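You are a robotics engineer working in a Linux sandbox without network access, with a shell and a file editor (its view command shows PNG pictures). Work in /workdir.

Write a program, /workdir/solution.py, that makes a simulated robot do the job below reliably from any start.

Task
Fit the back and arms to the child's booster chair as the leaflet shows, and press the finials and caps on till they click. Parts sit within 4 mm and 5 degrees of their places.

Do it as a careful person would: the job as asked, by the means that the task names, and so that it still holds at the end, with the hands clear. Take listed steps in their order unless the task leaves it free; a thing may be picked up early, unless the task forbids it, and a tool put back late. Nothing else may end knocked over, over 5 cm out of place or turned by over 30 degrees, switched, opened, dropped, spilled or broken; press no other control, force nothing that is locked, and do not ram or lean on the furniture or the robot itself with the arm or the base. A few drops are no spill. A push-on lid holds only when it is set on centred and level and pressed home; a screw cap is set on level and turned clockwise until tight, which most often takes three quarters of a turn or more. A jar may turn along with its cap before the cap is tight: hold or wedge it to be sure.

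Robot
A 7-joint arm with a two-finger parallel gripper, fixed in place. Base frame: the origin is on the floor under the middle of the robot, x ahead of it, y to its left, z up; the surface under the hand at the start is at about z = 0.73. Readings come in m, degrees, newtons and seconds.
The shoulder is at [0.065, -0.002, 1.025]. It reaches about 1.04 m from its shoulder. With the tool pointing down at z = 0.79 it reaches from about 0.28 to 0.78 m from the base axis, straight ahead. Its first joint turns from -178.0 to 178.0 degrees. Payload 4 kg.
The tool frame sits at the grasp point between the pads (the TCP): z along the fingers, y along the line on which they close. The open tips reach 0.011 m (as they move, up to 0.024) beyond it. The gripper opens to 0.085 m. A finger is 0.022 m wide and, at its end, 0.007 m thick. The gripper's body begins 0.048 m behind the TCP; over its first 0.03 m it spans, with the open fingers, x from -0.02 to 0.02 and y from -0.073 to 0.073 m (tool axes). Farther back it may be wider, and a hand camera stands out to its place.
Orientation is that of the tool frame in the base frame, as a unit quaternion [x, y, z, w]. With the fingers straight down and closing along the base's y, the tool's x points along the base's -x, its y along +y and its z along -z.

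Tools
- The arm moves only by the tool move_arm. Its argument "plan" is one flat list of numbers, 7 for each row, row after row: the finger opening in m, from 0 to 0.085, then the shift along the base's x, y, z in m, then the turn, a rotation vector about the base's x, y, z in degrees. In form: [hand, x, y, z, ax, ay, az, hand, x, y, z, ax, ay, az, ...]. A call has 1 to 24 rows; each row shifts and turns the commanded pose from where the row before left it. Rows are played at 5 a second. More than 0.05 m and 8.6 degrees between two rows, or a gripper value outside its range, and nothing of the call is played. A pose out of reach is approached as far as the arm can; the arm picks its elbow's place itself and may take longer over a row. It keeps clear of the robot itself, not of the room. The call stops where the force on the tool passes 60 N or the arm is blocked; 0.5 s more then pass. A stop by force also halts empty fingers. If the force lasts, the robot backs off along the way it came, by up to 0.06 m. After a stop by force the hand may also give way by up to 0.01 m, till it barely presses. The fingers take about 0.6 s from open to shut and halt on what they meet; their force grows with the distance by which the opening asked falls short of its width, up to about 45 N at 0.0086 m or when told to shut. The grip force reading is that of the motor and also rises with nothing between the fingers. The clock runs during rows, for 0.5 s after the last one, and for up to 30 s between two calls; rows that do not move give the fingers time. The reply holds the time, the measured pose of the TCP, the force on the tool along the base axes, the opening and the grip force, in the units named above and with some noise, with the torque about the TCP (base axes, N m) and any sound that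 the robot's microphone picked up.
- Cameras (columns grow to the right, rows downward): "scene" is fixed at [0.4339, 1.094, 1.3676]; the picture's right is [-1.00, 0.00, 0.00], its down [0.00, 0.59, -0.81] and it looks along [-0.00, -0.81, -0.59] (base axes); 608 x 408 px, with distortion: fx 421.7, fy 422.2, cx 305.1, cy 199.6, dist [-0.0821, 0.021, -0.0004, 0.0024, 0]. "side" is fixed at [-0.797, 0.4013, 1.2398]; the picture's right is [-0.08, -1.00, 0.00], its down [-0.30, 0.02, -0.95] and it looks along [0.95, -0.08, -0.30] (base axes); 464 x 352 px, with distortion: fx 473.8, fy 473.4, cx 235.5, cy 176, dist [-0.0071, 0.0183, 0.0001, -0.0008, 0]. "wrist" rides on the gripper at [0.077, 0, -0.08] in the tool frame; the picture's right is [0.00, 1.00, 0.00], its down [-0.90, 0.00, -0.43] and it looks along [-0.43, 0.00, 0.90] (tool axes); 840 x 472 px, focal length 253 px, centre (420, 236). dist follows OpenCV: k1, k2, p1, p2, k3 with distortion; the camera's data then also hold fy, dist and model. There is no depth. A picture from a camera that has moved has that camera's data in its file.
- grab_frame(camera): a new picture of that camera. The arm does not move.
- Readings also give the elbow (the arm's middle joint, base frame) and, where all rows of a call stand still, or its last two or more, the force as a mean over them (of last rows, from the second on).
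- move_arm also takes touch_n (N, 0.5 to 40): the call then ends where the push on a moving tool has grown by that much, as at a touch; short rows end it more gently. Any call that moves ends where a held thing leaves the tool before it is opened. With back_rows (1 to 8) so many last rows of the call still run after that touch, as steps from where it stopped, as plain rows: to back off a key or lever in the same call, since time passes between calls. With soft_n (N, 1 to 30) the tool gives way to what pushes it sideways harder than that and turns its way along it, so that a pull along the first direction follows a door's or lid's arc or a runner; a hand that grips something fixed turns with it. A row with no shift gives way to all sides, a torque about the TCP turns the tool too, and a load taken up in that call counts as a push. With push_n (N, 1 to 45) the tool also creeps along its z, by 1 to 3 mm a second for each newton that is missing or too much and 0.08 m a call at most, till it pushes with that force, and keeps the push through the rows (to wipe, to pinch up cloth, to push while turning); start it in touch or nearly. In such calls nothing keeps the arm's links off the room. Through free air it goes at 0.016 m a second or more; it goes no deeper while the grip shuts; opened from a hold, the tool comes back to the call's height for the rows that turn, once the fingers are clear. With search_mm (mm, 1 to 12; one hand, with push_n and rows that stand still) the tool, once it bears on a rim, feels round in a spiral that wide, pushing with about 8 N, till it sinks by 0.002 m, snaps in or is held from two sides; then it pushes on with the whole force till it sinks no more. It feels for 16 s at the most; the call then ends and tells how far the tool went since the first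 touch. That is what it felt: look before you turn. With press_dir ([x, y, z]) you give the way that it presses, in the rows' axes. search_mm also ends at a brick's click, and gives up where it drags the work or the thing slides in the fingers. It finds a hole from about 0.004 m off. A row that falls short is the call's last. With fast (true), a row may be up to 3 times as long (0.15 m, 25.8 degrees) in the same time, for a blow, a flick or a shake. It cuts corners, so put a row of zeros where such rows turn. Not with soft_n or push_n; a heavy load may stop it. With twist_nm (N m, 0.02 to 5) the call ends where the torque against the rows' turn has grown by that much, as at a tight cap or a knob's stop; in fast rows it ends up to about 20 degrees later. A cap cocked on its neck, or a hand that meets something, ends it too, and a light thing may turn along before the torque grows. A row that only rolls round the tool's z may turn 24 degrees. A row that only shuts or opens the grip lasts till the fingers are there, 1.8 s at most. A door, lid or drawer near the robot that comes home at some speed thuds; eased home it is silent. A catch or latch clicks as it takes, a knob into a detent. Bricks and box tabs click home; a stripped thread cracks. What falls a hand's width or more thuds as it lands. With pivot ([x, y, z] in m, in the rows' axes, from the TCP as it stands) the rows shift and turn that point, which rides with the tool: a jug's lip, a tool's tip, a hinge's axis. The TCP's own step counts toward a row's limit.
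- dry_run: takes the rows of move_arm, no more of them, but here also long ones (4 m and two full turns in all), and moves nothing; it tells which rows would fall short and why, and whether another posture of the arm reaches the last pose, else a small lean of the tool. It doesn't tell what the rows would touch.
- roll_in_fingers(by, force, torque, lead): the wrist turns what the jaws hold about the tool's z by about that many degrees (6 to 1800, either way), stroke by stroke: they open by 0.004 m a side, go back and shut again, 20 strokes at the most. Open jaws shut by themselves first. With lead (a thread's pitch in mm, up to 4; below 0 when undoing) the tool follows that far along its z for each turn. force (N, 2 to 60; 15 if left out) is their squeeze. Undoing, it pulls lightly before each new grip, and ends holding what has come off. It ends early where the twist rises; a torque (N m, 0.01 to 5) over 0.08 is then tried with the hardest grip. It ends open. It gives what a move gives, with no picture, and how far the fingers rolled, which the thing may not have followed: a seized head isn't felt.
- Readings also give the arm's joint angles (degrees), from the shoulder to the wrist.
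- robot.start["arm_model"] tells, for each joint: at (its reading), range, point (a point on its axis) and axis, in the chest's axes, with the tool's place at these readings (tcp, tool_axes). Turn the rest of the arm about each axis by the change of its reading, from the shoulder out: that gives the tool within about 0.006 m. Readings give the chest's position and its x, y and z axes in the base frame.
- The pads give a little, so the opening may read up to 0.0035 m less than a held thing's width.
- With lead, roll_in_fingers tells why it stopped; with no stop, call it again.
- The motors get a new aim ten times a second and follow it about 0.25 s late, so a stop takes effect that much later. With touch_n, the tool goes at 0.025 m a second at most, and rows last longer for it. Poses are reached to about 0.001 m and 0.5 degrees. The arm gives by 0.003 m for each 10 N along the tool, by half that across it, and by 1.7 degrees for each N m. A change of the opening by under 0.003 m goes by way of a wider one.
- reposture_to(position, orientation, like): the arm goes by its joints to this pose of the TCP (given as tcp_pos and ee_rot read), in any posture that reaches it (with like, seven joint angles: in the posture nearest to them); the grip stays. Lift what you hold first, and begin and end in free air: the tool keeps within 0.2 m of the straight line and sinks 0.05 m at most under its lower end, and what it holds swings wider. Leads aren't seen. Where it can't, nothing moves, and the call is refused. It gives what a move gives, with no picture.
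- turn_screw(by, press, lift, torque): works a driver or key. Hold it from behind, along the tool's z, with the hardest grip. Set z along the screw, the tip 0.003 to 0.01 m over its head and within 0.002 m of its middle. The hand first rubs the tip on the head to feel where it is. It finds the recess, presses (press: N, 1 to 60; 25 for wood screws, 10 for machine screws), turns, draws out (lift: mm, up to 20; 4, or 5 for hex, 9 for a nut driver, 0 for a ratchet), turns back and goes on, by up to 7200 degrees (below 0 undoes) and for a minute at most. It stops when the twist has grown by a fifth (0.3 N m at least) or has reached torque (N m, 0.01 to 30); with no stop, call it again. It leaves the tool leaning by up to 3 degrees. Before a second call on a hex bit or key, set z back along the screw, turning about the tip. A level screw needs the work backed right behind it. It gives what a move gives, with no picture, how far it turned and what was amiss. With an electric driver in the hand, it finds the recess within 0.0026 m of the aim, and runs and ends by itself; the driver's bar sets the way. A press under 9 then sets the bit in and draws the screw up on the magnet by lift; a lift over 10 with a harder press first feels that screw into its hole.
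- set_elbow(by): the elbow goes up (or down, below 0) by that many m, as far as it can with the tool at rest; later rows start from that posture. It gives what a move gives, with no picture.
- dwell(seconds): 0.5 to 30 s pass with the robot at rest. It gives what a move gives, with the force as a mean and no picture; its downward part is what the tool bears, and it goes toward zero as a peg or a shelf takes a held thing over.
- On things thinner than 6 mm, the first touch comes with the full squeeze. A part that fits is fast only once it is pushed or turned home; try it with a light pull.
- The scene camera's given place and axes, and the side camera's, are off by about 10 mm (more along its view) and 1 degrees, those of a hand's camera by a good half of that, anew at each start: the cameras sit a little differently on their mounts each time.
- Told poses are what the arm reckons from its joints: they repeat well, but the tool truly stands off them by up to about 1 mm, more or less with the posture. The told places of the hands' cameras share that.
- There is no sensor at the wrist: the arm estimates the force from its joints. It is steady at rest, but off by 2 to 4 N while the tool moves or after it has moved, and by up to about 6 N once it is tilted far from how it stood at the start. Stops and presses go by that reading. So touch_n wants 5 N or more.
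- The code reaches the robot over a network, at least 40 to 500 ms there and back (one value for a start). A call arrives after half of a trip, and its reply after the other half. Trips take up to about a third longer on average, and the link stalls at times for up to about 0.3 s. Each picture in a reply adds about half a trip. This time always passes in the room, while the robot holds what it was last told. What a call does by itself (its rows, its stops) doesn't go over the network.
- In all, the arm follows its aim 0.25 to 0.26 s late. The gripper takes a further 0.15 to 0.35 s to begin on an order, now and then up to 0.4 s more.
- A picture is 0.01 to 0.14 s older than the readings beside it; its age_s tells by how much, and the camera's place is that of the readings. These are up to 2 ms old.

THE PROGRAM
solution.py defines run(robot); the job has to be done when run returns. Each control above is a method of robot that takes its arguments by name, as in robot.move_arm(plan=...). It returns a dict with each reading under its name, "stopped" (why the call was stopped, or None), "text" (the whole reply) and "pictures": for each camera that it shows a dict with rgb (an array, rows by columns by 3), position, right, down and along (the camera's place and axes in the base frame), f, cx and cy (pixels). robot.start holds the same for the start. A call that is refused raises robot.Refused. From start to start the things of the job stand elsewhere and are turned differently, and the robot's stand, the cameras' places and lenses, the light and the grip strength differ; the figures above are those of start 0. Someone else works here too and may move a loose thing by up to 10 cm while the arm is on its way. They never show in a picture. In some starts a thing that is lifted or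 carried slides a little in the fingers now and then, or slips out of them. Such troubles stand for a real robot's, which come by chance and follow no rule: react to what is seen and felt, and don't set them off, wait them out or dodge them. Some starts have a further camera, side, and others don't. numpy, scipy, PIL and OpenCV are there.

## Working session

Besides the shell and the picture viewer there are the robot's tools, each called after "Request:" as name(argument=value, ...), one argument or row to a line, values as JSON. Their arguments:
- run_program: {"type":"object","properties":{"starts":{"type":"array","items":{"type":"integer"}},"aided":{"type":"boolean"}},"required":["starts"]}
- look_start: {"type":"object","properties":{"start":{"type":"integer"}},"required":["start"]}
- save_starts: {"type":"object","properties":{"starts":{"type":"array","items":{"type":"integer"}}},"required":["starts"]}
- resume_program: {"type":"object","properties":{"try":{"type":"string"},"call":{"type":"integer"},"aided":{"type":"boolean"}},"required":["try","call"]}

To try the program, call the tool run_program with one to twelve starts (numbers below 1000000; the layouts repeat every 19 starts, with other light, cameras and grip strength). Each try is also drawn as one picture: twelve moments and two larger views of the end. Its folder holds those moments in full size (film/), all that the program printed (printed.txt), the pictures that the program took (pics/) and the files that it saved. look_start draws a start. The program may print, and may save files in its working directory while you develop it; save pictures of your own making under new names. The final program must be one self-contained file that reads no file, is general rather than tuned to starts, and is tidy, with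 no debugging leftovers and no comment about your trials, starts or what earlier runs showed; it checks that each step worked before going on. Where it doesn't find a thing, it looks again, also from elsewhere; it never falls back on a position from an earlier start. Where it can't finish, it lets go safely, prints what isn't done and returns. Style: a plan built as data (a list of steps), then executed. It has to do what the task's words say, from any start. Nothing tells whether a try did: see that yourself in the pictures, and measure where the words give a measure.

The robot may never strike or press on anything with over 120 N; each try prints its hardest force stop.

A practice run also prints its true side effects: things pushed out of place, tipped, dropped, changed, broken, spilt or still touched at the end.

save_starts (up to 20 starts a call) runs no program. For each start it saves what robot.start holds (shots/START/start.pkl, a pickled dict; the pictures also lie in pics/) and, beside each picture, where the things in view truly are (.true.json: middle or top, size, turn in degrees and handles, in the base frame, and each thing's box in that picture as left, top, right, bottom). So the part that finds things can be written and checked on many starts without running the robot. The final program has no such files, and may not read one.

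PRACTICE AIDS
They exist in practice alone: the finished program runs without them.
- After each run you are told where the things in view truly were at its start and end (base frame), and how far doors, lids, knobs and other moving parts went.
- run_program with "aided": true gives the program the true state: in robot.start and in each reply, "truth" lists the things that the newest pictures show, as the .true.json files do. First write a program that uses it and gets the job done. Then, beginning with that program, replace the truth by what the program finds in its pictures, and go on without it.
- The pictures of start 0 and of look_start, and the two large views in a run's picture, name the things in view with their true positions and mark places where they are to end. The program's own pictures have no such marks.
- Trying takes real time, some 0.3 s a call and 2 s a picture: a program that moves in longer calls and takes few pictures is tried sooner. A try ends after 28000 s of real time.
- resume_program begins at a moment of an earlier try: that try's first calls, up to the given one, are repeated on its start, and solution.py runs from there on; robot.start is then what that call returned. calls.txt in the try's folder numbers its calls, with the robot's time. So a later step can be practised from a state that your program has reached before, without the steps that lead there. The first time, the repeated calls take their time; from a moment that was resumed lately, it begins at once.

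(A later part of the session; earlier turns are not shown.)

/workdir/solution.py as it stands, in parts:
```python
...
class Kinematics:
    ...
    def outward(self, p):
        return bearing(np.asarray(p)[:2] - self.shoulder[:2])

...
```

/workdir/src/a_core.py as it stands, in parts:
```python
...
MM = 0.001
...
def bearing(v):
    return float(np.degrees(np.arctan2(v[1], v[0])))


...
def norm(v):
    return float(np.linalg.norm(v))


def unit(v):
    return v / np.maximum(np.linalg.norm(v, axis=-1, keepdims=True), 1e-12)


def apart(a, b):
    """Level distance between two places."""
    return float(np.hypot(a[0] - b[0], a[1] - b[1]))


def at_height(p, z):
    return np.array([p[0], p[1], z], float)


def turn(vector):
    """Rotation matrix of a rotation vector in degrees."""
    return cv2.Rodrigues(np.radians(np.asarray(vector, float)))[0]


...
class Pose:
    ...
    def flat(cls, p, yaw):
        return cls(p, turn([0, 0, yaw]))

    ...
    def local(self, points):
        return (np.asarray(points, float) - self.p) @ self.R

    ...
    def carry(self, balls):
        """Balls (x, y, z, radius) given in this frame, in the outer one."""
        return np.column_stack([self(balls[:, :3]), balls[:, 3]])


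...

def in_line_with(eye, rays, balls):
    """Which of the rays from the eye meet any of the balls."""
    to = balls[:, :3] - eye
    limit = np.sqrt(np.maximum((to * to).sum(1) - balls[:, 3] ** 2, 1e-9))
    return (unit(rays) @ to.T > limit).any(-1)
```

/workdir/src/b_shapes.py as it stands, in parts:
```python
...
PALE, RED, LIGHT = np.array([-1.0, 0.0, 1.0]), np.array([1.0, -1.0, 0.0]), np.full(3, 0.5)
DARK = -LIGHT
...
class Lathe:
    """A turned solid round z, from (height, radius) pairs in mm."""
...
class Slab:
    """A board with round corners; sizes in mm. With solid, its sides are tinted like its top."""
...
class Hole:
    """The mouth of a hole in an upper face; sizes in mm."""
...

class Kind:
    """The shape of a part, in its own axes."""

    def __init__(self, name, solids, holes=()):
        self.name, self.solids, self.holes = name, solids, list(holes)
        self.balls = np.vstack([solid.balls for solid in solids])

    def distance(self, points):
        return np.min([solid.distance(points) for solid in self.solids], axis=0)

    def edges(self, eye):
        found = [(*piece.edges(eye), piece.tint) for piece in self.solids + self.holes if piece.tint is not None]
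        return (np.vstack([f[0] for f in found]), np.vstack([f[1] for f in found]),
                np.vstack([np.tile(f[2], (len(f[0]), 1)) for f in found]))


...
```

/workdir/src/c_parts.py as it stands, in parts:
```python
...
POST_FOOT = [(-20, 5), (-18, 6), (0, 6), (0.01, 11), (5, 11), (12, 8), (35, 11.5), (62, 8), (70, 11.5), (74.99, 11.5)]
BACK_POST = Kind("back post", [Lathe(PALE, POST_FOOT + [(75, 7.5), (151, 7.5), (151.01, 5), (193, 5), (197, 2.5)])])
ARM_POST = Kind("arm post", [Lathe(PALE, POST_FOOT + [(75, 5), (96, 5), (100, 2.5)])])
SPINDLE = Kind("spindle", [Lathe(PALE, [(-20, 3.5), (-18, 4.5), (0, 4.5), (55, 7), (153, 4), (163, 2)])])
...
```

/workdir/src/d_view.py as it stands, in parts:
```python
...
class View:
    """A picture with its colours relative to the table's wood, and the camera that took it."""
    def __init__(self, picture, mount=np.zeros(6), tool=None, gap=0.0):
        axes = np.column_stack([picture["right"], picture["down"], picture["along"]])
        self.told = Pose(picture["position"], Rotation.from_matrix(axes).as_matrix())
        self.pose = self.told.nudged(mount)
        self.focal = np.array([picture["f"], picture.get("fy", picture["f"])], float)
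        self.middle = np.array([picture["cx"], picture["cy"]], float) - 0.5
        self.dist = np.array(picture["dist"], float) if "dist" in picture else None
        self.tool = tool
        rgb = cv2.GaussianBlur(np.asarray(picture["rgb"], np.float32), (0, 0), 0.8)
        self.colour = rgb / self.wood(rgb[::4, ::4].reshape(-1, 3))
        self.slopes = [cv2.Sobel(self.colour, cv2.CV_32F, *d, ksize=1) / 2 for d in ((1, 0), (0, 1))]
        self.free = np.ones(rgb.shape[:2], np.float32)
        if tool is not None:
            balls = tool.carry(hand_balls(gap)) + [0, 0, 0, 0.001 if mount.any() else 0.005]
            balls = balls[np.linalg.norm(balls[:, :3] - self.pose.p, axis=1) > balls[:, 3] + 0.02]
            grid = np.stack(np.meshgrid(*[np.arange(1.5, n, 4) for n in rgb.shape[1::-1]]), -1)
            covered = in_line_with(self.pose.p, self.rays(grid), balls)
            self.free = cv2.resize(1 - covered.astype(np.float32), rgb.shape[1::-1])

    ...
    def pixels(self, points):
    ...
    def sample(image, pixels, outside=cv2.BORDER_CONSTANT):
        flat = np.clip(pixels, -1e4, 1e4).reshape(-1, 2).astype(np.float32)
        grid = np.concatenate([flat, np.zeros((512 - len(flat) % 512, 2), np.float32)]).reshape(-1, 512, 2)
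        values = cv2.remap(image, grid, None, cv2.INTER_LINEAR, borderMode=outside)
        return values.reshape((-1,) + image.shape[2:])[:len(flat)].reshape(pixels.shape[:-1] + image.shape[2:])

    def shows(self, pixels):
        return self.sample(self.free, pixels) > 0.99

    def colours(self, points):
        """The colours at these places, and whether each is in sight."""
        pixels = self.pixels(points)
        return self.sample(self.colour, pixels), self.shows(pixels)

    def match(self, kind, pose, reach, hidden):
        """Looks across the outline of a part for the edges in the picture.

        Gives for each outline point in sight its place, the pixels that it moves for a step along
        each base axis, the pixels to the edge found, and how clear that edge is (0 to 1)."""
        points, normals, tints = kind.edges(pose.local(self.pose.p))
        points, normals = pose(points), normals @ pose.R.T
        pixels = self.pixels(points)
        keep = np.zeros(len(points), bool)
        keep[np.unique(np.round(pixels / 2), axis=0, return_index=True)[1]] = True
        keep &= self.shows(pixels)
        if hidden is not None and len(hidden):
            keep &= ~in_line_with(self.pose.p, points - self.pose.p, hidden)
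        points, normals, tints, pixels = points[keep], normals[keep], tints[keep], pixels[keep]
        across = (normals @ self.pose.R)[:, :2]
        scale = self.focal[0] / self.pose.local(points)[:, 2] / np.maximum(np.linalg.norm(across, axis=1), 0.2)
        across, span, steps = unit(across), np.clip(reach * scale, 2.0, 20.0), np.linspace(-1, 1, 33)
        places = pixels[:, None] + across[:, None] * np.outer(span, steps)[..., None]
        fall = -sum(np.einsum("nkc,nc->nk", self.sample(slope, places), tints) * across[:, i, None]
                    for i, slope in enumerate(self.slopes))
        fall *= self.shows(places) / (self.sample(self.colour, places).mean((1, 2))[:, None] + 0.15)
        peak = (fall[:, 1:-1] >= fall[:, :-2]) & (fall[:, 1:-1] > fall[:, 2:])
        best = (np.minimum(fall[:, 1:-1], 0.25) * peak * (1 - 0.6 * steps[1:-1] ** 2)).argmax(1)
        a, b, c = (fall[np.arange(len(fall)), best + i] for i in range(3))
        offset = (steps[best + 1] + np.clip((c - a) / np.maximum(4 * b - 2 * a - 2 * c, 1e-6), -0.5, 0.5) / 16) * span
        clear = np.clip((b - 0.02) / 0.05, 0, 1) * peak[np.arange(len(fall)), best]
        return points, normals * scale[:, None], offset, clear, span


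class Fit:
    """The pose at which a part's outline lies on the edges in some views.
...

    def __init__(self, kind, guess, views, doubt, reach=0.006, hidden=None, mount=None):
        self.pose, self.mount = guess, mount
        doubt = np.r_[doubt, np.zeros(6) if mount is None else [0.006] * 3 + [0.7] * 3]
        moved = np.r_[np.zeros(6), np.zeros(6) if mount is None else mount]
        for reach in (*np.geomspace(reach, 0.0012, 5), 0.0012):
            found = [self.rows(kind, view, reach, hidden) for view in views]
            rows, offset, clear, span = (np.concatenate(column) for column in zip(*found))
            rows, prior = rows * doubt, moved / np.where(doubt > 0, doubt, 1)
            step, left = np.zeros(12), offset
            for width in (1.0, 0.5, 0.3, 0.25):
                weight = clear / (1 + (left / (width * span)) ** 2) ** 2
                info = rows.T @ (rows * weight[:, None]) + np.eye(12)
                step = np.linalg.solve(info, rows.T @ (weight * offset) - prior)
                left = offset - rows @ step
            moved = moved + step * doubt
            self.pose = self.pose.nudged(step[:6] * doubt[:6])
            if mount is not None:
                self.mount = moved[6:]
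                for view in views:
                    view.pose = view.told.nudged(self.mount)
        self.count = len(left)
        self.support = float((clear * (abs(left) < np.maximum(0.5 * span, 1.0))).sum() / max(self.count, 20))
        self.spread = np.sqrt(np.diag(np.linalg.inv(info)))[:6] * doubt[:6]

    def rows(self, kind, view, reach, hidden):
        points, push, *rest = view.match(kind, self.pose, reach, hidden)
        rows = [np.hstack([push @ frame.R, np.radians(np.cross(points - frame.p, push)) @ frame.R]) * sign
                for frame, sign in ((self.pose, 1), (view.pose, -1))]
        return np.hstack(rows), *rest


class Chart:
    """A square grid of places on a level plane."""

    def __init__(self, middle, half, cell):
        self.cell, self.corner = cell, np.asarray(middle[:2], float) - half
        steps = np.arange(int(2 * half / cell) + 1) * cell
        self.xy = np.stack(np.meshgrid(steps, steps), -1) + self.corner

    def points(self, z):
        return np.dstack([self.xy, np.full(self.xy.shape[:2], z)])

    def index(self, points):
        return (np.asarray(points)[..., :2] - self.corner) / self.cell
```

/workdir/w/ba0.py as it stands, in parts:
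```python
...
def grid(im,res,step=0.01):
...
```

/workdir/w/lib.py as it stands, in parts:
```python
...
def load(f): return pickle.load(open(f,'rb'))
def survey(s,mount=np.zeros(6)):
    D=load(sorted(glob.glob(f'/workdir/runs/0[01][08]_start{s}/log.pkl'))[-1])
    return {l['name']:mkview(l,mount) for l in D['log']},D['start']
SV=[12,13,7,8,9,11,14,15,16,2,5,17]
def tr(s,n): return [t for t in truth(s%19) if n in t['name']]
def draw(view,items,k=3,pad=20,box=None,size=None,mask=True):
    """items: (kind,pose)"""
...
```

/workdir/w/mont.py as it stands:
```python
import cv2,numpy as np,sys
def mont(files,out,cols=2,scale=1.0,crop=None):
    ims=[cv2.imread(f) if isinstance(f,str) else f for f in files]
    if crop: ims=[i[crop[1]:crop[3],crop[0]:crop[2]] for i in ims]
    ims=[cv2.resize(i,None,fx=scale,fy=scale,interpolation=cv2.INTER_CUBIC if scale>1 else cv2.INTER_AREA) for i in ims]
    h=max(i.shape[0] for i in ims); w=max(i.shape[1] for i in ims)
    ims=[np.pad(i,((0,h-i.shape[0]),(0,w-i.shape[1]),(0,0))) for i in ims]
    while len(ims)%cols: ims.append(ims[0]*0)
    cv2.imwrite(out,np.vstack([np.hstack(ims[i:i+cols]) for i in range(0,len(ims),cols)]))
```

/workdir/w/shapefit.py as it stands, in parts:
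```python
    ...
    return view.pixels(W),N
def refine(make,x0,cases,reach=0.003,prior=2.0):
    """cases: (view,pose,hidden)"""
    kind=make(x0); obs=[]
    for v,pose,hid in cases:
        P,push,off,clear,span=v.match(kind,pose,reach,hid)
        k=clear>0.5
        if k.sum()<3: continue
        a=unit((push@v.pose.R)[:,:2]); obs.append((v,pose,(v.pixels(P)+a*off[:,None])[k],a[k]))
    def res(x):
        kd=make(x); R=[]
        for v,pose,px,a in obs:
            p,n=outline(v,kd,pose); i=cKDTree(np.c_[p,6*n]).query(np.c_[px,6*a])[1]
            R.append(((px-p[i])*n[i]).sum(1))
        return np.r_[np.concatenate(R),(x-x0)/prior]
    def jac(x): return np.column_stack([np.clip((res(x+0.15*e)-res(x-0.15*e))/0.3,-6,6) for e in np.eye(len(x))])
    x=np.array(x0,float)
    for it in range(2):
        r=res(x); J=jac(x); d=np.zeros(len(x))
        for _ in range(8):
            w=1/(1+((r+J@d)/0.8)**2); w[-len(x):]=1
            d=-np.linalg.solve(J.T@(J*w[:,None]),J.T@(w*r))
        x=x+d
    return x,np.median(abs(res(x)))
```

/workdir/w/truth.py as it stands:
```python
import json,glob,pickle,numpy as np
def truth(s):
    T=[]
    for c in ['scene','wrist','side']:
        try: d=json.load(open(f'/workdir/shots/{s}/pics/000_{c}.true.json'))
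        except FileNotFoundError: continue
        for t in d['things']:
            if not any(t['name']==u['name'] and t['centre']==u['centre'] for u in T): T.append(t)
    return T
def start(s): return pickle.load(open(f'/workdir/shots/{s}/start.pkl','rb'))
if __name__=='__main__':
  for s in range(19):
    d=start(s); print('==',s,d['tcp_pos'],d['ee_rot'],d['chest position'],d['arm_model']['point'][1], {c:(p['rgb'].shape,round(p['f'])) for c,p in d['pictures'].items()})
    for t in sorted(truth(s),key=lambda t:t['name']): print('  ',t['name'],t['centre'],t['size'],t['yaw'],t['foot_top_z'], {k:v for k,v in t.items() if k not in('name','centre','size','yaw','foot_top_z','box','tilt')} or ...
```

View /workdir/w/a.png

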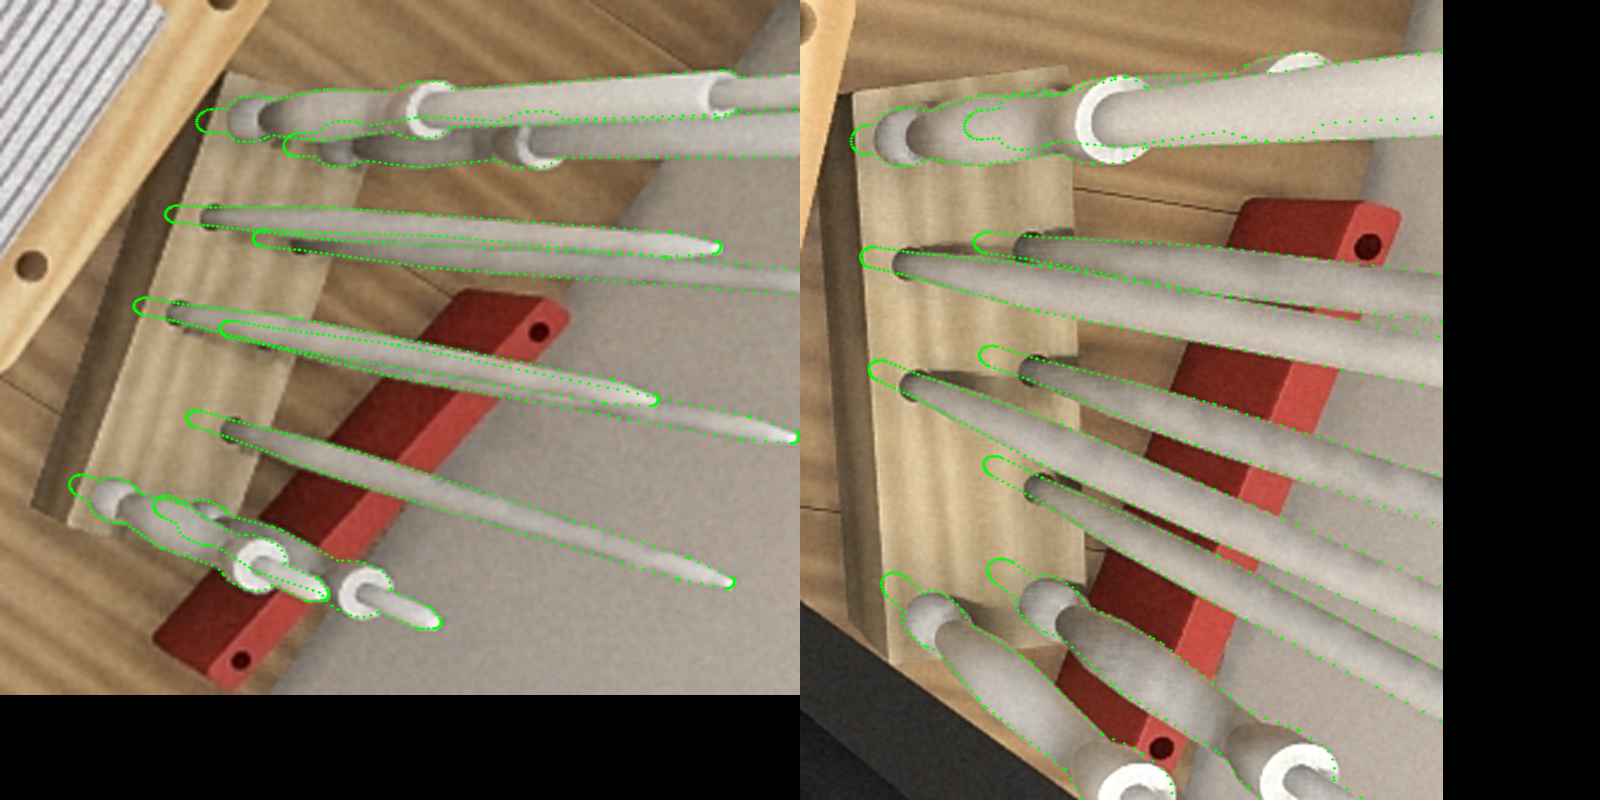

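```bash
cd /workdir/w && python - <<'E'
s=open('../src/d_view.py').read()
s=s.replace("def match(self, kind, pose, reach, hidden):","def match(self, kind, pose, reach, hidden, floor=0.0):")
s=s.replace("keep &= self.shows(pixels)\n","keep &= self.shows(pixels) & (points[:, 2] > floor)\n")
s=s.replace("reach=0.006, hidden=None, mount=None):","reach=0.006, hidden=None, floor=0.0, mount=None):")
s=s.replace("self.rows(kind, view, reach, hidden) for","self.rows(kind, view, reach, hidden, floor) for").replace("def rows(self, kind, view, reach, hidden):","def rows(self, kind, view, reach, hidden, floor):").replace("view.match(kind, self.pose, reach, hidden)","view.match(kind, self.pose, reach, hidden, floor)")
open('../src/d_view.py','w').write(s)
s=open('shapefit.py').read()
s=s.replace("reach=0.003,prior=2.0","reach=0.003,prior=2.0,floor=0").replace("reach,hid)","reach,hid,floor)")
open('shapefit.py','w').write(s)
E
cat > t.py <<'E'
from shapefit import *
M=load('mounts.pkl')
ZF=[0.01,3,6,9,13,18,24,31,38,45,52,58,63,68,72,74.99]
def foot(x): return [(-20,5),(-18,6),(0,6)]+list(zip(ZF,x[:16]))
RF=[9.5,9.5,9,8,7,8.5,10,11,11,10.5,9.5,8.3,8,9.5,11.5,11.5]
def back(x): return Kind('b',[Lathe(PALE,foot(x)+[(75,x[16]),(x[17],x[16]),(x[17]+.01,x[18]),(x[19],x[18]),(x[20],x[21])])])
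def armp(x): return Kind('a',[Lathe(PALE,foot(x)+[(75,x[16]),(x[17],x[16]),(x[18],x[19])])])
ZS=[0,8,18,30,42,55,70,90,110,130,145,152,157]
def spin(x): return Kind('s',[Lathe(PALE,[(-20,3.5),(-18,4.5)]+list(zip(ZS,x[:13]))+[(x[13],x[14])])])
X={'back post':np.array(RF+[7.5,151,5,193,197,2.5]),'arm post':np.array(RF+[5,96,100,2.5]),'spindle':np.r_[np.interp(ZS,[0,55,153,163],[4.5,7,4,2]),163,2]}
MK={'back post':back,'arm post':armp,'spindle':spin}
D={s:survey(s,M[s][0])[0] for s in [7,9,13,15,5,14]}
for it in range(2):
  cases={n:[] for n in X}
  for s,V in D.items():
    pegs=[(n,MK[n](X[n]),Pose(at_height(t['centre'],0.755))) for n in X for t in tr(s,n)]
    for n,k,p in pegs:
        if n=='spindle' and len(cases[n])>3*5*(list(D).index(s)+1)//2: continue
        hid=np.vstack([q.carry(kk.balls) for _,kk,q in pegs if q is not p])
        f=Fit(k,p,list(V.values()),[.004,.004,0,0,0,0],0.004,hid,0.756)
        cases[n]+=[(V[c],f.pose,hid) for c in 'ACF']
  for n in X:
    X[n],m=refine(MK[n],X[n],cases[n],0.0025,floor=0.756); print(n,np.round(X[n],1).tolist(),m)
E
time python t.py
```

```text
back post [9.5, 10.5, 10.7, 10.6, 7.8, 9.6, 11.1, 11.4, 11.4, 10.5, 9.6, 9.1, 7.9, 10.6, 10.9, 12.0, 7.6, 151.0, 5.0, 192.6, 197.2, 2.6] 0.29708684354303694
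arm post [9.5, 10.4, 10.6, 10.5, 8.8, 9.0, 10.6, 11.2, 11.2, 10.3, 9.7, 9.1, 7.9, 10.4, 11.0, 11.9, 4.9, 95.8, 99.6, 2.6] 0.31011964149510324
spindle [4.1, 5.0, 5.9, 6.8, 6.8, 7.1, 6.7, 6.1, 5.3, 4.7, 4.1, 4.0, 3.2, 162.7, 1.8] 0.309125896711284
back post [9.5, 10.5, 10.7, 11.0, 7.8, 9.7, 11.2, 11.5, 11.4, 10.5, 9.7, 9.1, 8.2, 10.8, 11.5, 12.0, 7.7, 150.4, 5.0, 192.4, 197.1, 2.6] 0.27627773932891125
arm post [9.8, 9.8, 10.6, 10.9, 9.8, 9.4, 10.6, 11.3, 11.3, 10.4, 9.7, 9.0, 8.3, 10.2, 11.0, 12.0, 4.9, 95.6, 99.4, 3.0] 0.2821652959334703
spindle [4.1, 5.0, 5.9, 6.8, 6.8, 7.1, 6.8, 6.0, 5.3, 4.8, 4.0, 4.0, 3.1, 162.7, 1.7] 0.28390097961632865
real	1m23.636s
user	1m21.698s
sys	0m0.849s
```

```bash
cd /workdir/w && cat > t2.py <<'E'
from lib import *
M=load('mounts.pkl'); ims=[]
def crop(v,p,half,out=260):
    c=v.pixels(p); h=half*v.focal[0]/v.pose.local(p)[2]; k=out/2/h
    return cv2.warpAffine(v.rgb[...,::-1],np.array([[k,0,out/2-k*c[0]],[0,k,out/2-k*c[1]]]),(out,out),flags=cv2.INTER_CUBIC)
for name in('finial',' cap'):
    C=[]
    for s in SV:
        V=survey(s,M[s][0])[0]
        for t in tr(s,name):
            p=np.array(t['centre'])
            for v in V.values():
                if v.shows(v.pixels(p)) and abs(v.pixels(p)[0]-420)<250: C.append((norm(v.pose.p-p),crop(v,p,0.028)))
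    C.sort(key=lambda c:c[0]); ims+=[c[1] for c in C[:12:2]]
mont(ims,'b.png',6)
E
python t2.py
```

```text
(no output)
```

View /workdir/w/b.png

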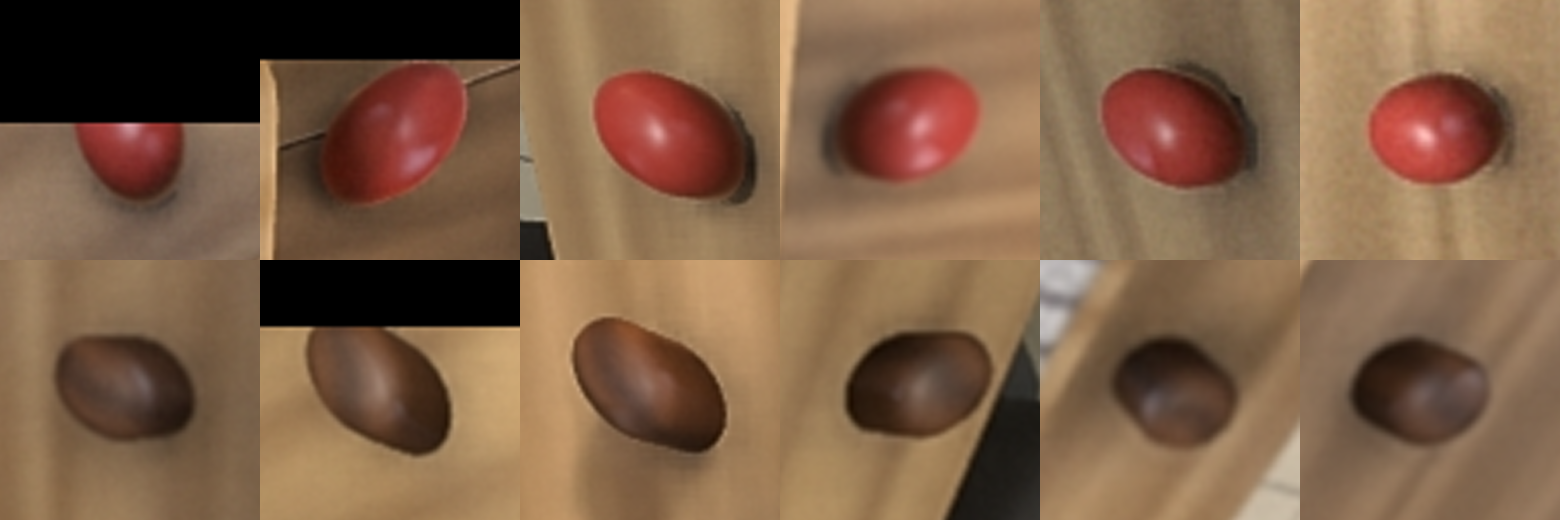

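```bash
cd /workdir/w && cat > t.py <<'E'
from shapefit import *
M=load('mounts.pkl')
ZF=[0,2,5,8,11,14,17,19.5]; ZC=[0,2,5,8,11,14]
def fin(x): return Kind('f',[Lathe(RED,list(zip(ZF,x[:8]))+[(x[8],x[9])])])
def cap(x): return Kind('c',[Lathe(DARK,list(zip(ZC,x[:6]))+[(x[6],x[7])])])
def rest(x): return Kind('r',[Slab(LIGHT,x[0],x[1],0,x[2],x[3])],[Hole(x[4],0,12,x[5]),Hole(x[6],0,12,x[7])])
def rail(x): return Kind('l',[Slab(RED,x[0],x[1],x[6],x[2],x[3],solid=True)],[Hole(s*x[4],0,x[7],x[5]) for s in(-1,1)])
X={'finial':np.array([7,9,10.8,11.5,11.5,10.8,9,6.5,21,3.5]),' cap':np.array([8,9,10,10.5,10,8.5,17,6.]),'chair armrest':np.array([196,30,11.5,8,83,18,-67,12.]),'rail':np.array([250,20,34,4,108,12,0,34.])}
MK={'finial':fin,' cap':cap,'chair armrest':rest,'rail':rail}
D={s:survey(s,M[s][0])[0] for s in SV}
for it in range(3):
  cases={n:[] for n in X}; sup={n:[] for n in X}; ims={}
  for s,V in D.items():
    pegs=np.vstack([Pose(at_height(t['centre'],0.755)).carry(k.balls) for k,n in((BACK_POST,'back post'),(ARM_POST,'arm post'),(SPINDLE,'spindle')) for t in tr(s,n)])
    for n in X:
      for t in tr(s,n):
        k=MK[n](X[n]); g=Pose.flat(at_height(t['centre'],0.73),t['yaw']+(90 if 'rest' in n else 0))
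        f=Fit(k,g,list(V.values()),[.004,.004,0,0,0,2 if n in('rail','chair armrest') else 0],0.005,pegs)
        sup[n].append(round(f.support,2))
        vs=sorted(V.values(),key=lambda v:-len(v.match(k,f.pose,.002,pegs)[0]))[:3]
        if f.support>0.4: cases[n]+=[(v,f.pose,pegs) for v in vs]
        if s in(9,14): ims[n,s]=draw(vs[0],[(k,f.pose)],size=(400,400),mask=False)
  for n in X:
    X[n],m=refine(MK[n],X[n],cases[n],0.003); print(n,np.round(X[n],1).tolist(),round(m,2),sup[n] if it==2 else '')
mont(list(ims.values()),'a.png',4)
E
time python t.py
```

```text
finial [7.7, 9.6, 10.6, 11.0, 11.0, 10.6, 9.4, 7.1, 21.0, 3.5] 0.25 
 cap [10.4, 10.4, 10.4, 10.4, 10.4, 9.2, 15.6, 7.9] 0.48 
chair armrest [195.0, 29.3, 11.6, 9.4, 81.7, 15.5, -67.5, 10.8] 0.31 
rail [249.2, 19.0, 33.8, 5.7, 108.0, 9.5, 1.6, 34.6] 0.45 
finial [7.6, 9.6, 10.6, 10.9, 11.1, 10.7, 9.5, 7.2, 21.0, 3.5] 0.21 
 cap [10.4, 10.4, 10.3, 10.5, 10.6, 9.6, 15.2, 8.7] 0.27 
chair armrest [194.9, 29.3, 11.6, 9.4, 81.5, 15.2, -67.8, 10.2] 0.28 
rail [248.5, 19.0, 33.6, 5.7, 107.9, 9.6, 1.5, 34.3] 0.28 
finial [7.6, 9.6, 10.6, 10.9, 11.1, 10.7, 9.6, 7.3, 21.0, 3.5] 0.21 [0.98, 0.99, 0.78, 0.94, 0.97, 1.0, 0.93, 0.9, 0.99, 0.96, 0.96, 0.81, 0.98, 1.0, 0.93, 1.0, 0.96, 0.96, 0.97, 0.99, 1.0, 1.0, 0.98, 0.97]
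 cap [10.4, 10.4, 10.3, 10.4, 10.5, 9.8, 15.0, 9.0] 0.25 [0.96, 1.0, 1.0, 0.95, 1.0, 0.97, 1.0, 0.92, 0.98, 0.99, 1.0, 0.99]
chair armrest [194.9, 29.3, 11.7, 9.4, 81.4, 15.2, -67.9, 10.1] 0.28 [0.95, 0.93, 0.95, 0.92, 0.92, 0.93, 0.86, 0.8, 0.97, 0.94, 0.85, 0.94, 0.96, 0.95, 0.96, 0.96, 0.95, 0.94, 0.94, 0.93, 0.94, 0.94, 0.96, 0.93]
rail [248.5, 19.0, 33.5, 5.7, 107.9, 9.7, 1.4, 34.2] 0.26 [0.71, 0.91, 0.96, 0.89, 0.96, 0.98, 0.96, 0.78, 0.96, 0.94, 0.87, 0.95]
real	0m47.968s
user	0m45.369s
sys	0m1.696s
```

View /workdir/w/a.png

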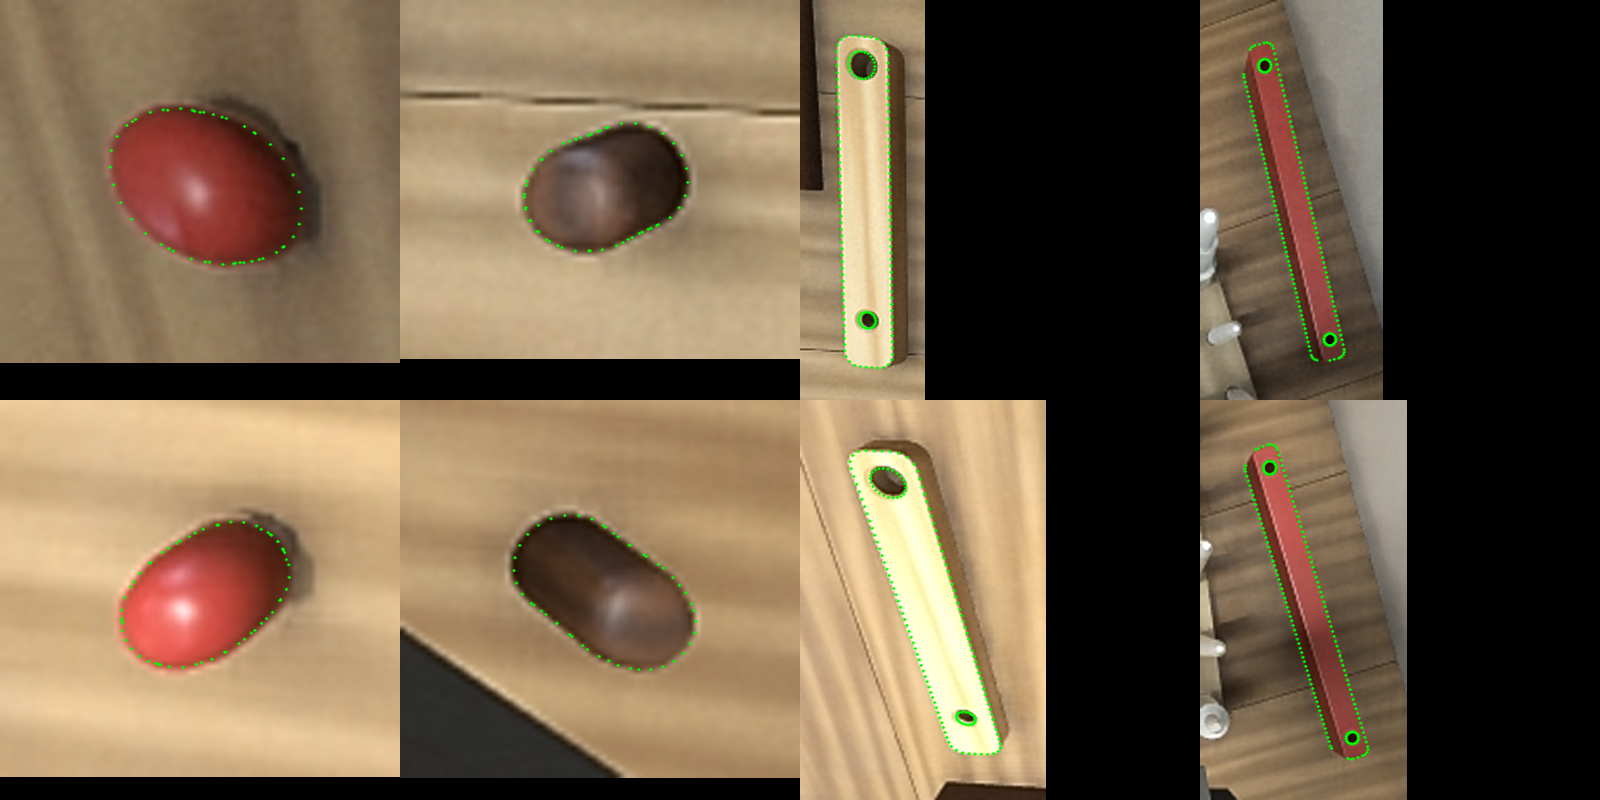

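```bash
cd /workdir/w && cat > ../src/c_parts.py <<'E'
# --------------------------------------------------------------------------- the kit

TABLE = 0.73
POST_FOOT = [(-20, 4.5), (-18, 6), (0, 6), (0.01, 9.6), (4, 10.4), (9, 10.9), (14, 8.2), (22, 10.8), (31, 11.4), (38, 11.3),
             (52, 9.7), (63, 8.3), (68, 10.5), (74.99, 11.9)]
BACK_POST = Kind("back post", [Lathe(PALE, POST_FOOT + [(75, 7.6), (151, 7.6), (151.01, 5), (192.5, 5), (197, 2.6)])])
ARM_POST = Kind("arm post", [Lathe(PALE, POST_FOOT + [(75, 5), (95.6, 5), (99.6, 2.7)])])
SPINDLE = Kind("spindle", [Lathe(PALE, [(-20, 3), (-18, 4), (0, 4.1), (18, 5.9), (30, 6.8), (55, 7.1), (70, 6.8), (110, 5.3),
                                        (145, 4.1), (152, 4), (162.7, 1.8)])])
FINIAL = Kind("finial", [Lathe(RED, [(0, 7.6), (2, 9.6), (5, 10.6), (10, 11.1), (14, 10.7), (17, 9.6), (19.5, 7.3), (21, 3.5)])])
CAP = Kind("cap", [Lathe(DARK, [(0, 10.4), (12, 10.5), (15, 9), (16.5, 4)])])
ARMREST = Kind("armrest", [Slab(LIGHT, 195, 29.3, 0, 11.7, 9.4)], [Hole(81.7, 0, 12, 15.2), Hole(-68.1, 0, 12, 10.2)])
RAIL = Kind("crest rail", [Slab(RED, 248.5, 19, 1.2, 33.5, 5.7, solid=True)], [Hole(x, 0, 34, 9.7) for x in (-108, 108)])
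SEAT = Kind("seat", [Slab(LIGHT, 258.4, 228.3, -46, -1, 16), Slab(PALE, 174.3, 168.3, 0, 10, 5, (0, -18.1), solid=True)],
            [Hole(36 * i, 92, 0, 15 if abs(i) == 3 else 12) for i in range(-3, 4)] + [Hole(x, -58, 0, 15) for x in (-108, 108)])
E
sed -i 's/self.balls = np.vstack(\[solid.balls for solid in solids\])/self.balls = solids[0].balls/' ../src/b_shapes.py
cat > t.py <<'E'
from lib import *
M=load('mounts.pkl'); ims=[]
for s in [7,14,16,12]:
    V=survey(s,M[s][0])[0]; ch=Chart(M[s][1],0.42,0.003)
    F=[]
    for k in 'ABCDG':
        c,ok=V[k].colours(ch.points(0.755)); L=c.mean(-1)+0.15
        f=np.dstack([np.log(L/1.15),(c[...,2]-c[...,0])/L,(c[...,0]-c[...,1])/L]); f[~ok]=np.nan; F.append(f)
    f=np.nan_to_num(np.nanmedian(F,0))
    row=[cv2.applyColorMap(np.clip(128+f[...,i]*g,0,255).astype(np.uint8),cv2.COLORMAP_TURBO)[::-1] for i,g in ((0,150),(1,150),(2,400))]
    ims+=row
mont(ims,'a.png',6)
E
python t.py 2>/dev/null
```

```text
(no output)
```

View /workdir/w/a.png

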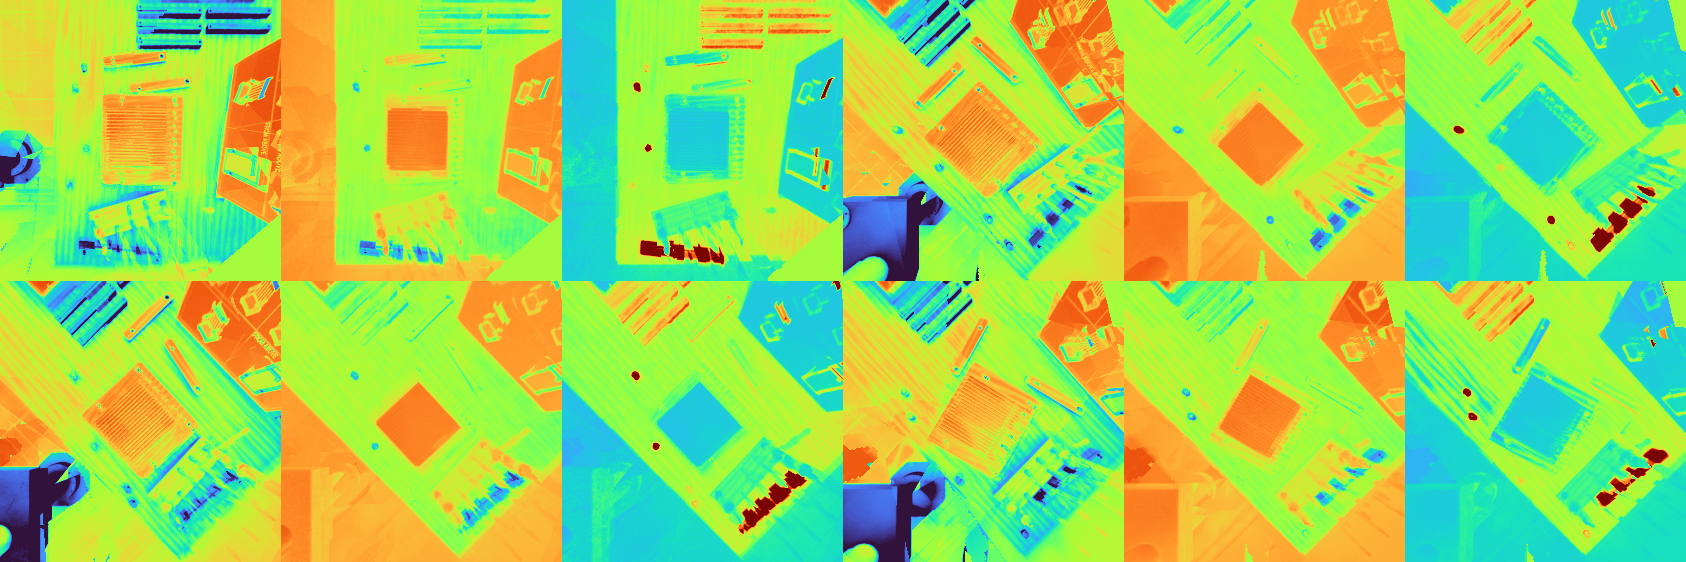

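```bash
cd /workdir/w && cat > t.py <<'E'
from shapefit import *
M=load('mounts.pkl')
def rack(x): return Kind('r',[Slab(-RED,x[0],x[1],-25,x[2],x[3],(x[4],x[5]),solid=True)])
x=np.array([245,85,0,1,0,0.])
D={s:survey(s,M[s][0])[0] for s in SV}
cases=[]; C=[]
for s,V in D.items():
    pegs=[(k,Pose(at_height(t['centre'],0.755))) for k,n in((BACK_POST,'back post'),(ARM_POST,'arm post'),(SPINDLE,'spindle')) for t in tr(s,n)]
    for k,p in pegs[:4]:
        hid=np.vstack([q.carry(kk.balls) for kk,q in pegs if q is not p])
        p.p=Fit(k,p,list(V.values()),[.004,.004,0,0,0,0],0.005,hid,0.756).pose.p
    b=(pegs[0][1].p+pegs[1][1].p)/2; a=(pegs[2][1].p+pegs[3][1].p)/2; P=Pose.flat((a+b)/2,bearing(b-a))
    if s in(7,9,12): print(np.round(P.local([p.p for k,p in pegs])[:,:2]*1000).tolist())
    hid=np.vstack([q.carry(kk.balls) for kk,q in pegs]); cases+=[(V[k],P,hid) for k in 'ABCF']; C.append((V,P,hid))
for it in range(3): x,m=refine(rack,x,cases,0.004); print(np.round(x,1),m)
for V,P,hid in C:
    f=Fit(rack(x),P,list(V.values()),[.004,.004,0,0,0,2],0.005,hid); print(np.round(P.local(f.pose.p)*1000,1)[:2],round(f.pose.yaw-P.yaw,1),round(f.support,2),end=' | ')
E
time python t.py
```

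```text
[[100.0, -24.0], [100.0, 24.0], [-100.0, -24.0], [-100.0, 24.0], [51.0, -22.0], [52.0, 25.0], [1.0, -22.0], [1.0, 26.0], [-48.0, -22.0]]
[[100.0, -24.0], [100.0, 24.0], [-100.0, -24.0], [-100.0, 24.0], [50.0, -24.0], [49.0, 24.0], [0.0, -24.0], [-1.0, 24.0], [-50.0, -24.0]]
[[100.0, -24.0], [100.0, 24.0], [-100.0, -24.0], [-100.0, 24.0], [51.0, -25.0], [50.0, 24.0], [0.0, -24.0], [0.0, 24.0], [-50.0, -25.0]]
[ 2.40e+02  8.37e+01  6.00e-01  1.60e+00 -1.00e-01 -1.00e-01] 0.2658384288530897
[237.7  83.7   0.8   1.5   0.8  -0. ] 0.29462484471737993
[237.   83.8   0.7   1.8   1.1  -0. ] 0.26340069761746393
[ 0.1 -0.4] -0.4 0.13 | [-0.1  0.2] -0.0 0.05 | [-1.9 -0. ] 0.0 0.12 | [-2.6  0.3] -0.2 0.17 | [0.1 0.1] -0.1 0.12 | [-2.2 -0.3] -0.1 0.07 | [-0.3  0.3] 0.0 0.13 | [-1.2  0.1] 0.0 0.17 | [0.  0.2] -0.1 0.11 | [-2.3 -0.2] -0.1 0.07 | [-0.1  0. ] -0.1 0.21 | [0.1 0. ] -0.1 0.1 | 
real	0m15.143s
user	0m13.377s
sys	0m1.737s
```

```bash
cd /workdir/w && python - <<'E'
s=open('../src/b_shapes.py').read()
s=s.replace('''class Kind:
    """The shape of a part, in its own axes."""

    def __init__(self, name, solids, holes=()):
        self.name, self.solids, self.holes = name, solids, list(holes)
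''','''def sign(tint, length, width, z, inset, outset, middle=(0, 0), count=32):
    """What to search for: (inner point, outer point, tint) round an outline; sizes in mm."""
    slab = Slab(tint, length, width, z, z + 1, min(length, width) / 2 if length == width else 2, middle)
    way = np.r_[0, np.cumsum(np.linalg.norm(np.diff(slab.rim, axis=0), axis=1))]
    return [(slab.rim[i] - inset * MM * slab.outward[i], slab.rim[i] + outset * MM * slab.outward[i], tint)
            for i in np.searchsorted(way, (np.arange(count) + 0.5) / count * way[-1])]


class Kind:
    """The shape of a part in its own axes; its signs look the same after a turn by period (0: by any)."""

    def __init__(self, name, solids, holes=(), signs=(), period=0):
        self.name, self.solids, self.holes, self.signs, self.period = name, solids, list(holes), signs, period
''')
open('../src/b_shapes.py','w').write(s)
s=open('../src/a_core.py').read()
i=s.index('def in_line_with')
s=s[:i]+'''def behind(balls, eye, points):
    """Which of the points the balls hide from the eye."""
    to, rays = balls[:, :3] - eye, points - eye
    along = unit(rays) @ to.T
    grazing = np.sqrt(np.maximum((to * to).sum(1) - balls[:, 3] ** 2, 1e-9))
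    return ((along > grazing) & (along < np.linalg.norm(rays, axis=-1, keepdims=True))).any(-1)


'''
open('../src/a_core.py','w').write(s)
s=open('../src/d_view.py').read()
s=s.replace("in_line_with(self.pose.p, self.rays(grid), balls)","behind(balls, self.pose.p, self.pose.p + self.rays(grid))").replace("in_line_with(self.pose.p, points - self.pose.p, hidden)","behind(hidden, self.pose.p, points)")
i=s.index('class Chart')
s=s[:i]+'''class Chart:
    """What some views show on level planes, on a square grid."""

    def __init__(self, views, middle, half, cell):
        self.views, self.cell, self.corner, self.layers = views, cell, np.asarray(middle[:2], float) - half, {}
        steps = np.arange(int(2 * half / cell) + 1) * cell
        self.xy = np.stack(np.meshgrid(steps, steps), -1) + self.corner

    def points(self, z):
        return np.dstack([self.xy, np.full(self.xy.shape[:2], z)])

    def read(self, grid, points):
        return View.sample(grid, (points[..., :2] - self.corner) / self.cell, cv2.BORDER_REPLICATE)

    def stack(self, z):
        """The log colours in each view, NaN where it shows nothing."""
        seen = [view.colours(self.points(z)) for view in self.views]
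        return np.array([np.where(shown[..., None], np.log((c + 0.15) / 1.15), np.nan) for c, shown in seen], np.float32)

    def layer(self, z):
        """The median over the views; the table's colour where none shows anything."""
        key = round(z / 0.004)
        if key not in self.layers:
            stack = np.sort(self.stack(z), axis=0)
            count = np.isfinite(stack).sum(0, keepdims=True)
            middle = sum(np.take_along_axis(stack, np.maximum(i, 0), 0)[0] for i in ((count - 1) // 2, count // 2)) / 2
            self.layers[key] = np.nan_to_num(middle)
        return self.layers[key]

    def search(self, signs, z, period, allowed=True, most=4):
        """The level poses at height z where the signs show best, as (score up to 1, pose)."""
        pad = int(max(norm(outer[:2]) for _, outer, _ in signs) / self.cell) + 2
        size, planes = len(self.xy), {}

        def shifted(point, tint, R):
            key = (round(point[2] / 0.004), *tint)
            if key not in planes:
                planes[key] = np.pad(self.layer(z + point[2]) @ tint.astype(np.float32), pad, "edge")
            x, y = pad + np.round((R @ point)[:2] / self.cell).astype(int)
            return planes[key][y:y + size, x:x + size]

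        best, yaws = np.zeros((size, size), np.float32), np.zeros((size, size))
        for yaw in np.arange(0, max(period, 1), 4.0):
            R = turn([0, 0, yaw])
            score = sum(np.clip(shifted(a, tint, R) - shifted(b, tint, R), -0.5, 1) for a, b, tint in signs) / len(signs)
            yaws[score > best] = yaw
            best = np.maximum(best, score)
        best, found = best * allowed, []
        while len(found) < most and best.max() > 0.3:
            at = np.unravel_index(cv2.GaussianBlur(best, (3, 3), 0).argmax(), best.shape)
            found.append((float(best[at]), Pose.flat(at_height(self.xy[at], z), yaws[at])))
            best[np.linalg.norm(self.xy - self.xy[at], axis=-1) < 0.02] = 0
        return found


'''
open('../src/d_view.py','w').write(s)
E
cat > ../src/c_parts.py <<'E'
# --------------------------------------------------------------------------- the kit

TABLE, RACK_TOP, SEAT_TOP = 0.73, 0.755, 0.776
POST_FOOT = [(-20, 4.5), (-18, 6), (0, 6), (0.01, 9.6), (4, 10.4), (9, 10.9), (14, 8.2), (22, 10.8), (31, 11.4),
             (38, 11.3), (52, 9.7), (63, 8.3), (68, 10.5), (74.99, 11.9)]
BACK_POST = Kind("back post", [Lathe(PALE, POST_FOOT + [(75, 7.6), (151, 7.6), (151.01, 5), (192.5, 5), (197, 2.6)])])
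ARM_POST = Kind("arm post", [Lathe(PALE, POST_FOOT + [(75, 5), (95.6, 5), (99.6, 2.7)])])
SPINDLE = Kind("spindle", [Lathe(PALE, [(-20, 3), (-18, 4), (0, 4.1), (18, 5.9), (30, 6.8), (55, 7.1), (70, 6.8),
                                        (110, 5.3), (145, 4.1), (152, 4), (162.7, 1.8)])])
FINIAL = Kind("finial", [Lathe(RED, [(0, 7.6), (2, 9.6), (5, 10.6), (10, 11.1), (14, 10.7), (17, 9.6), (19.5, 7.3), (21, 3.5)])],
              signs=sign(2.5 * RED, 22, 22, 10, 8, 11, count=8))
CAP = Kind("cap", [Lathe(DARK, [(0, 10.4), (12, 10.5), (15, 9), (16.5, 4)])], signs=sign(1.8 * DARK, 21, 21, 8, 6, 10, count=8))
ARMREST = Kind("armrest", [Slab(LIGHT, 195, 29.3, 0, 11.7, 9.4)], [Hole(81.7, 0, 12, 15.2), Hole(-68.1, 0, 12, 10.2)],
               sign(3 * LIGHT, 195, 29, 12, 6, 6, count=40), 180)
RAIL = Kind("crest rail", [Slab(RED, 248.5, 19, 1.2, 33.5, 5.7, solid=True)], [Hole(x, 0, 34, 9.7) for x in (-108, 108)],
            sign(2.5 * RED, 249, 19, 24, 8, 16, count=40), 180)
SEAT = Kind("seat", [Slab(LIGHT, 258.4, 228.3, -46, -1, 16), Slab(PALE, 174.3, 168.3, 0, 10, 5, (0, -18.1), solid=True)],
            [Hole(36 * i, 92, 0, 15 if abs(i) == 3 else 12) for i in range(-3, 4)] + [Hole(x, -58, 0, 15) for x in (-108, 108)],
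            sign(2.5 * PALE, 172, 171, 8, 12, 12), 90)
RACK = Kind("rack", [Slab(None, 237, 84, -25, 0, 2)], period=360)
RACK_HOLES = [(BACK_POST, 100, 24), (BACK_POST, 100, -24), (ARM_POST, -100, 24), (ARM_POST, -100, -24),
              (SPINDLE, 50, 24), (SPINDLE, 0, 24), (SPINDLE, -50, -24), (SPINDLE, 0, -24), (SPINDLE, 50, -24)]


def rack_signs(filled):
    """Pale pegs at the holes that are filled, dark mouths at the others, on a greenish board."""
    signs = sign(-8 * RED, 237, 84, 0, 8, 12, count=12)
    for (kind, x, y), full in zip(RACK_HOLES, filled):
        if full:
            signs += [s for z in (24, 56) for s in sign(3 * PALE, 10, 10, z, 5, 17, (x, y), 3)]
        else:
            signs += sign(2 * DARK, 10, 10, 0, 5, 9, (x, y), 4)
    return signs


E
cat > t.py <<'E'
from lib import *
print('coarse seat')
for s in range(19):
    st=start(s); t=tr(s,'seat')[0]; c=Pose.flat(t['centre'],t['yaw'])([0,-0.018,0]); out=[]
    for n,p in st['pictures'].items():
        tool=Pose(st['tcp_pos'],Rotation.from_quat(st['ee_rot']).as_matrix())
        v=View(p,tool=tool if n=='wrist' else None,gap=0.085); ch=Chart([v],[0,0],1.0,0.008)
        r=np.linalg.norm(ch.xy,axis=-1)
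        F=ch.search(SEAT.signs,SEAT_TOP,90,(r>0.35)&(r<0.95),3)
        F=[f for i,f in enumerate(F) if i==0 or apart(f[1].p,F[0][1].p)>0.08]
        out.append(n+' '+' '.join(f"{a:.2f}/{apart(p.p,c)*1000:.0f}" for a,p in F))
    print(s,' | '.join(out))
E
time python t.py
```

```text
coarse seat
0 scene 0.98/8 0.58/305 0.57/337 | wrist 0.94/3 0.53/228 | side 0.83/20
1 scene 0.99/37 0.49/240 | wrist 0.98/10 | side 0.92/27 0.61/263
2 scene 1.00/20 0.54/319 | wrist 0.98/5 0.42/337 | side 0.99/20 0.53/302
3 scene 0.99/29 | wrist 0.94/3 0.50/316 | side 0.94/7
4 scene 0.98/23 0.52/372 | wrist 0.90/2 | side 0.63/54
5 scene 0.93/22 | wrist 0.69/12 | side 0.62/39
6 scene 0.98/22 | wrist 0.52/4 0.45/293 | side 0.61/36
7 scene 0.97/6 | wrist 0.91/6 | side 0.63/11
8 scene 1.00/11 0.52/361 | wrist 0.99/13 | side 0.87/21
9 scene 0.99/9 0.54/342 | wrist 0.93/5 | side 0.84/23 0.50/321
10 scene 1.00/17 | wrist 1.00/11 0.45/294 0.46/831 | side 0.77/7
11 scene 0.90/16 | wrist 1.00/9 | side 0.96/3
12 scene 0.95/13 | wrist 0.75/25 | side 0.93/32 0.61/326
13 scene 1.00/4 0.48/285 | wrist 0.95/4 | side 0.84/94 0.57/381
14 scene 1.00/23 | wrist 0.85/10 | side 0.79/8
15 scene 0.99/18 0.48/258 | wrist 0.74/4 0.53/372 | side 0.89/4
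16 scene 0.99/17 | wrist 1.00/11 | side 0.87/44 0.56/365
17 scene 0.97/28 | wrist 0.58/6 0.46/189 | side 0.87/5 0.49/224
18 scene 0.99/14 0.47/563 | wrist 1.00/17 0.47/384 0.49/368 | side 0.97/13 0.52/316
real	0m5.346s
user	0m5.100s
sys	0m0.213s
```

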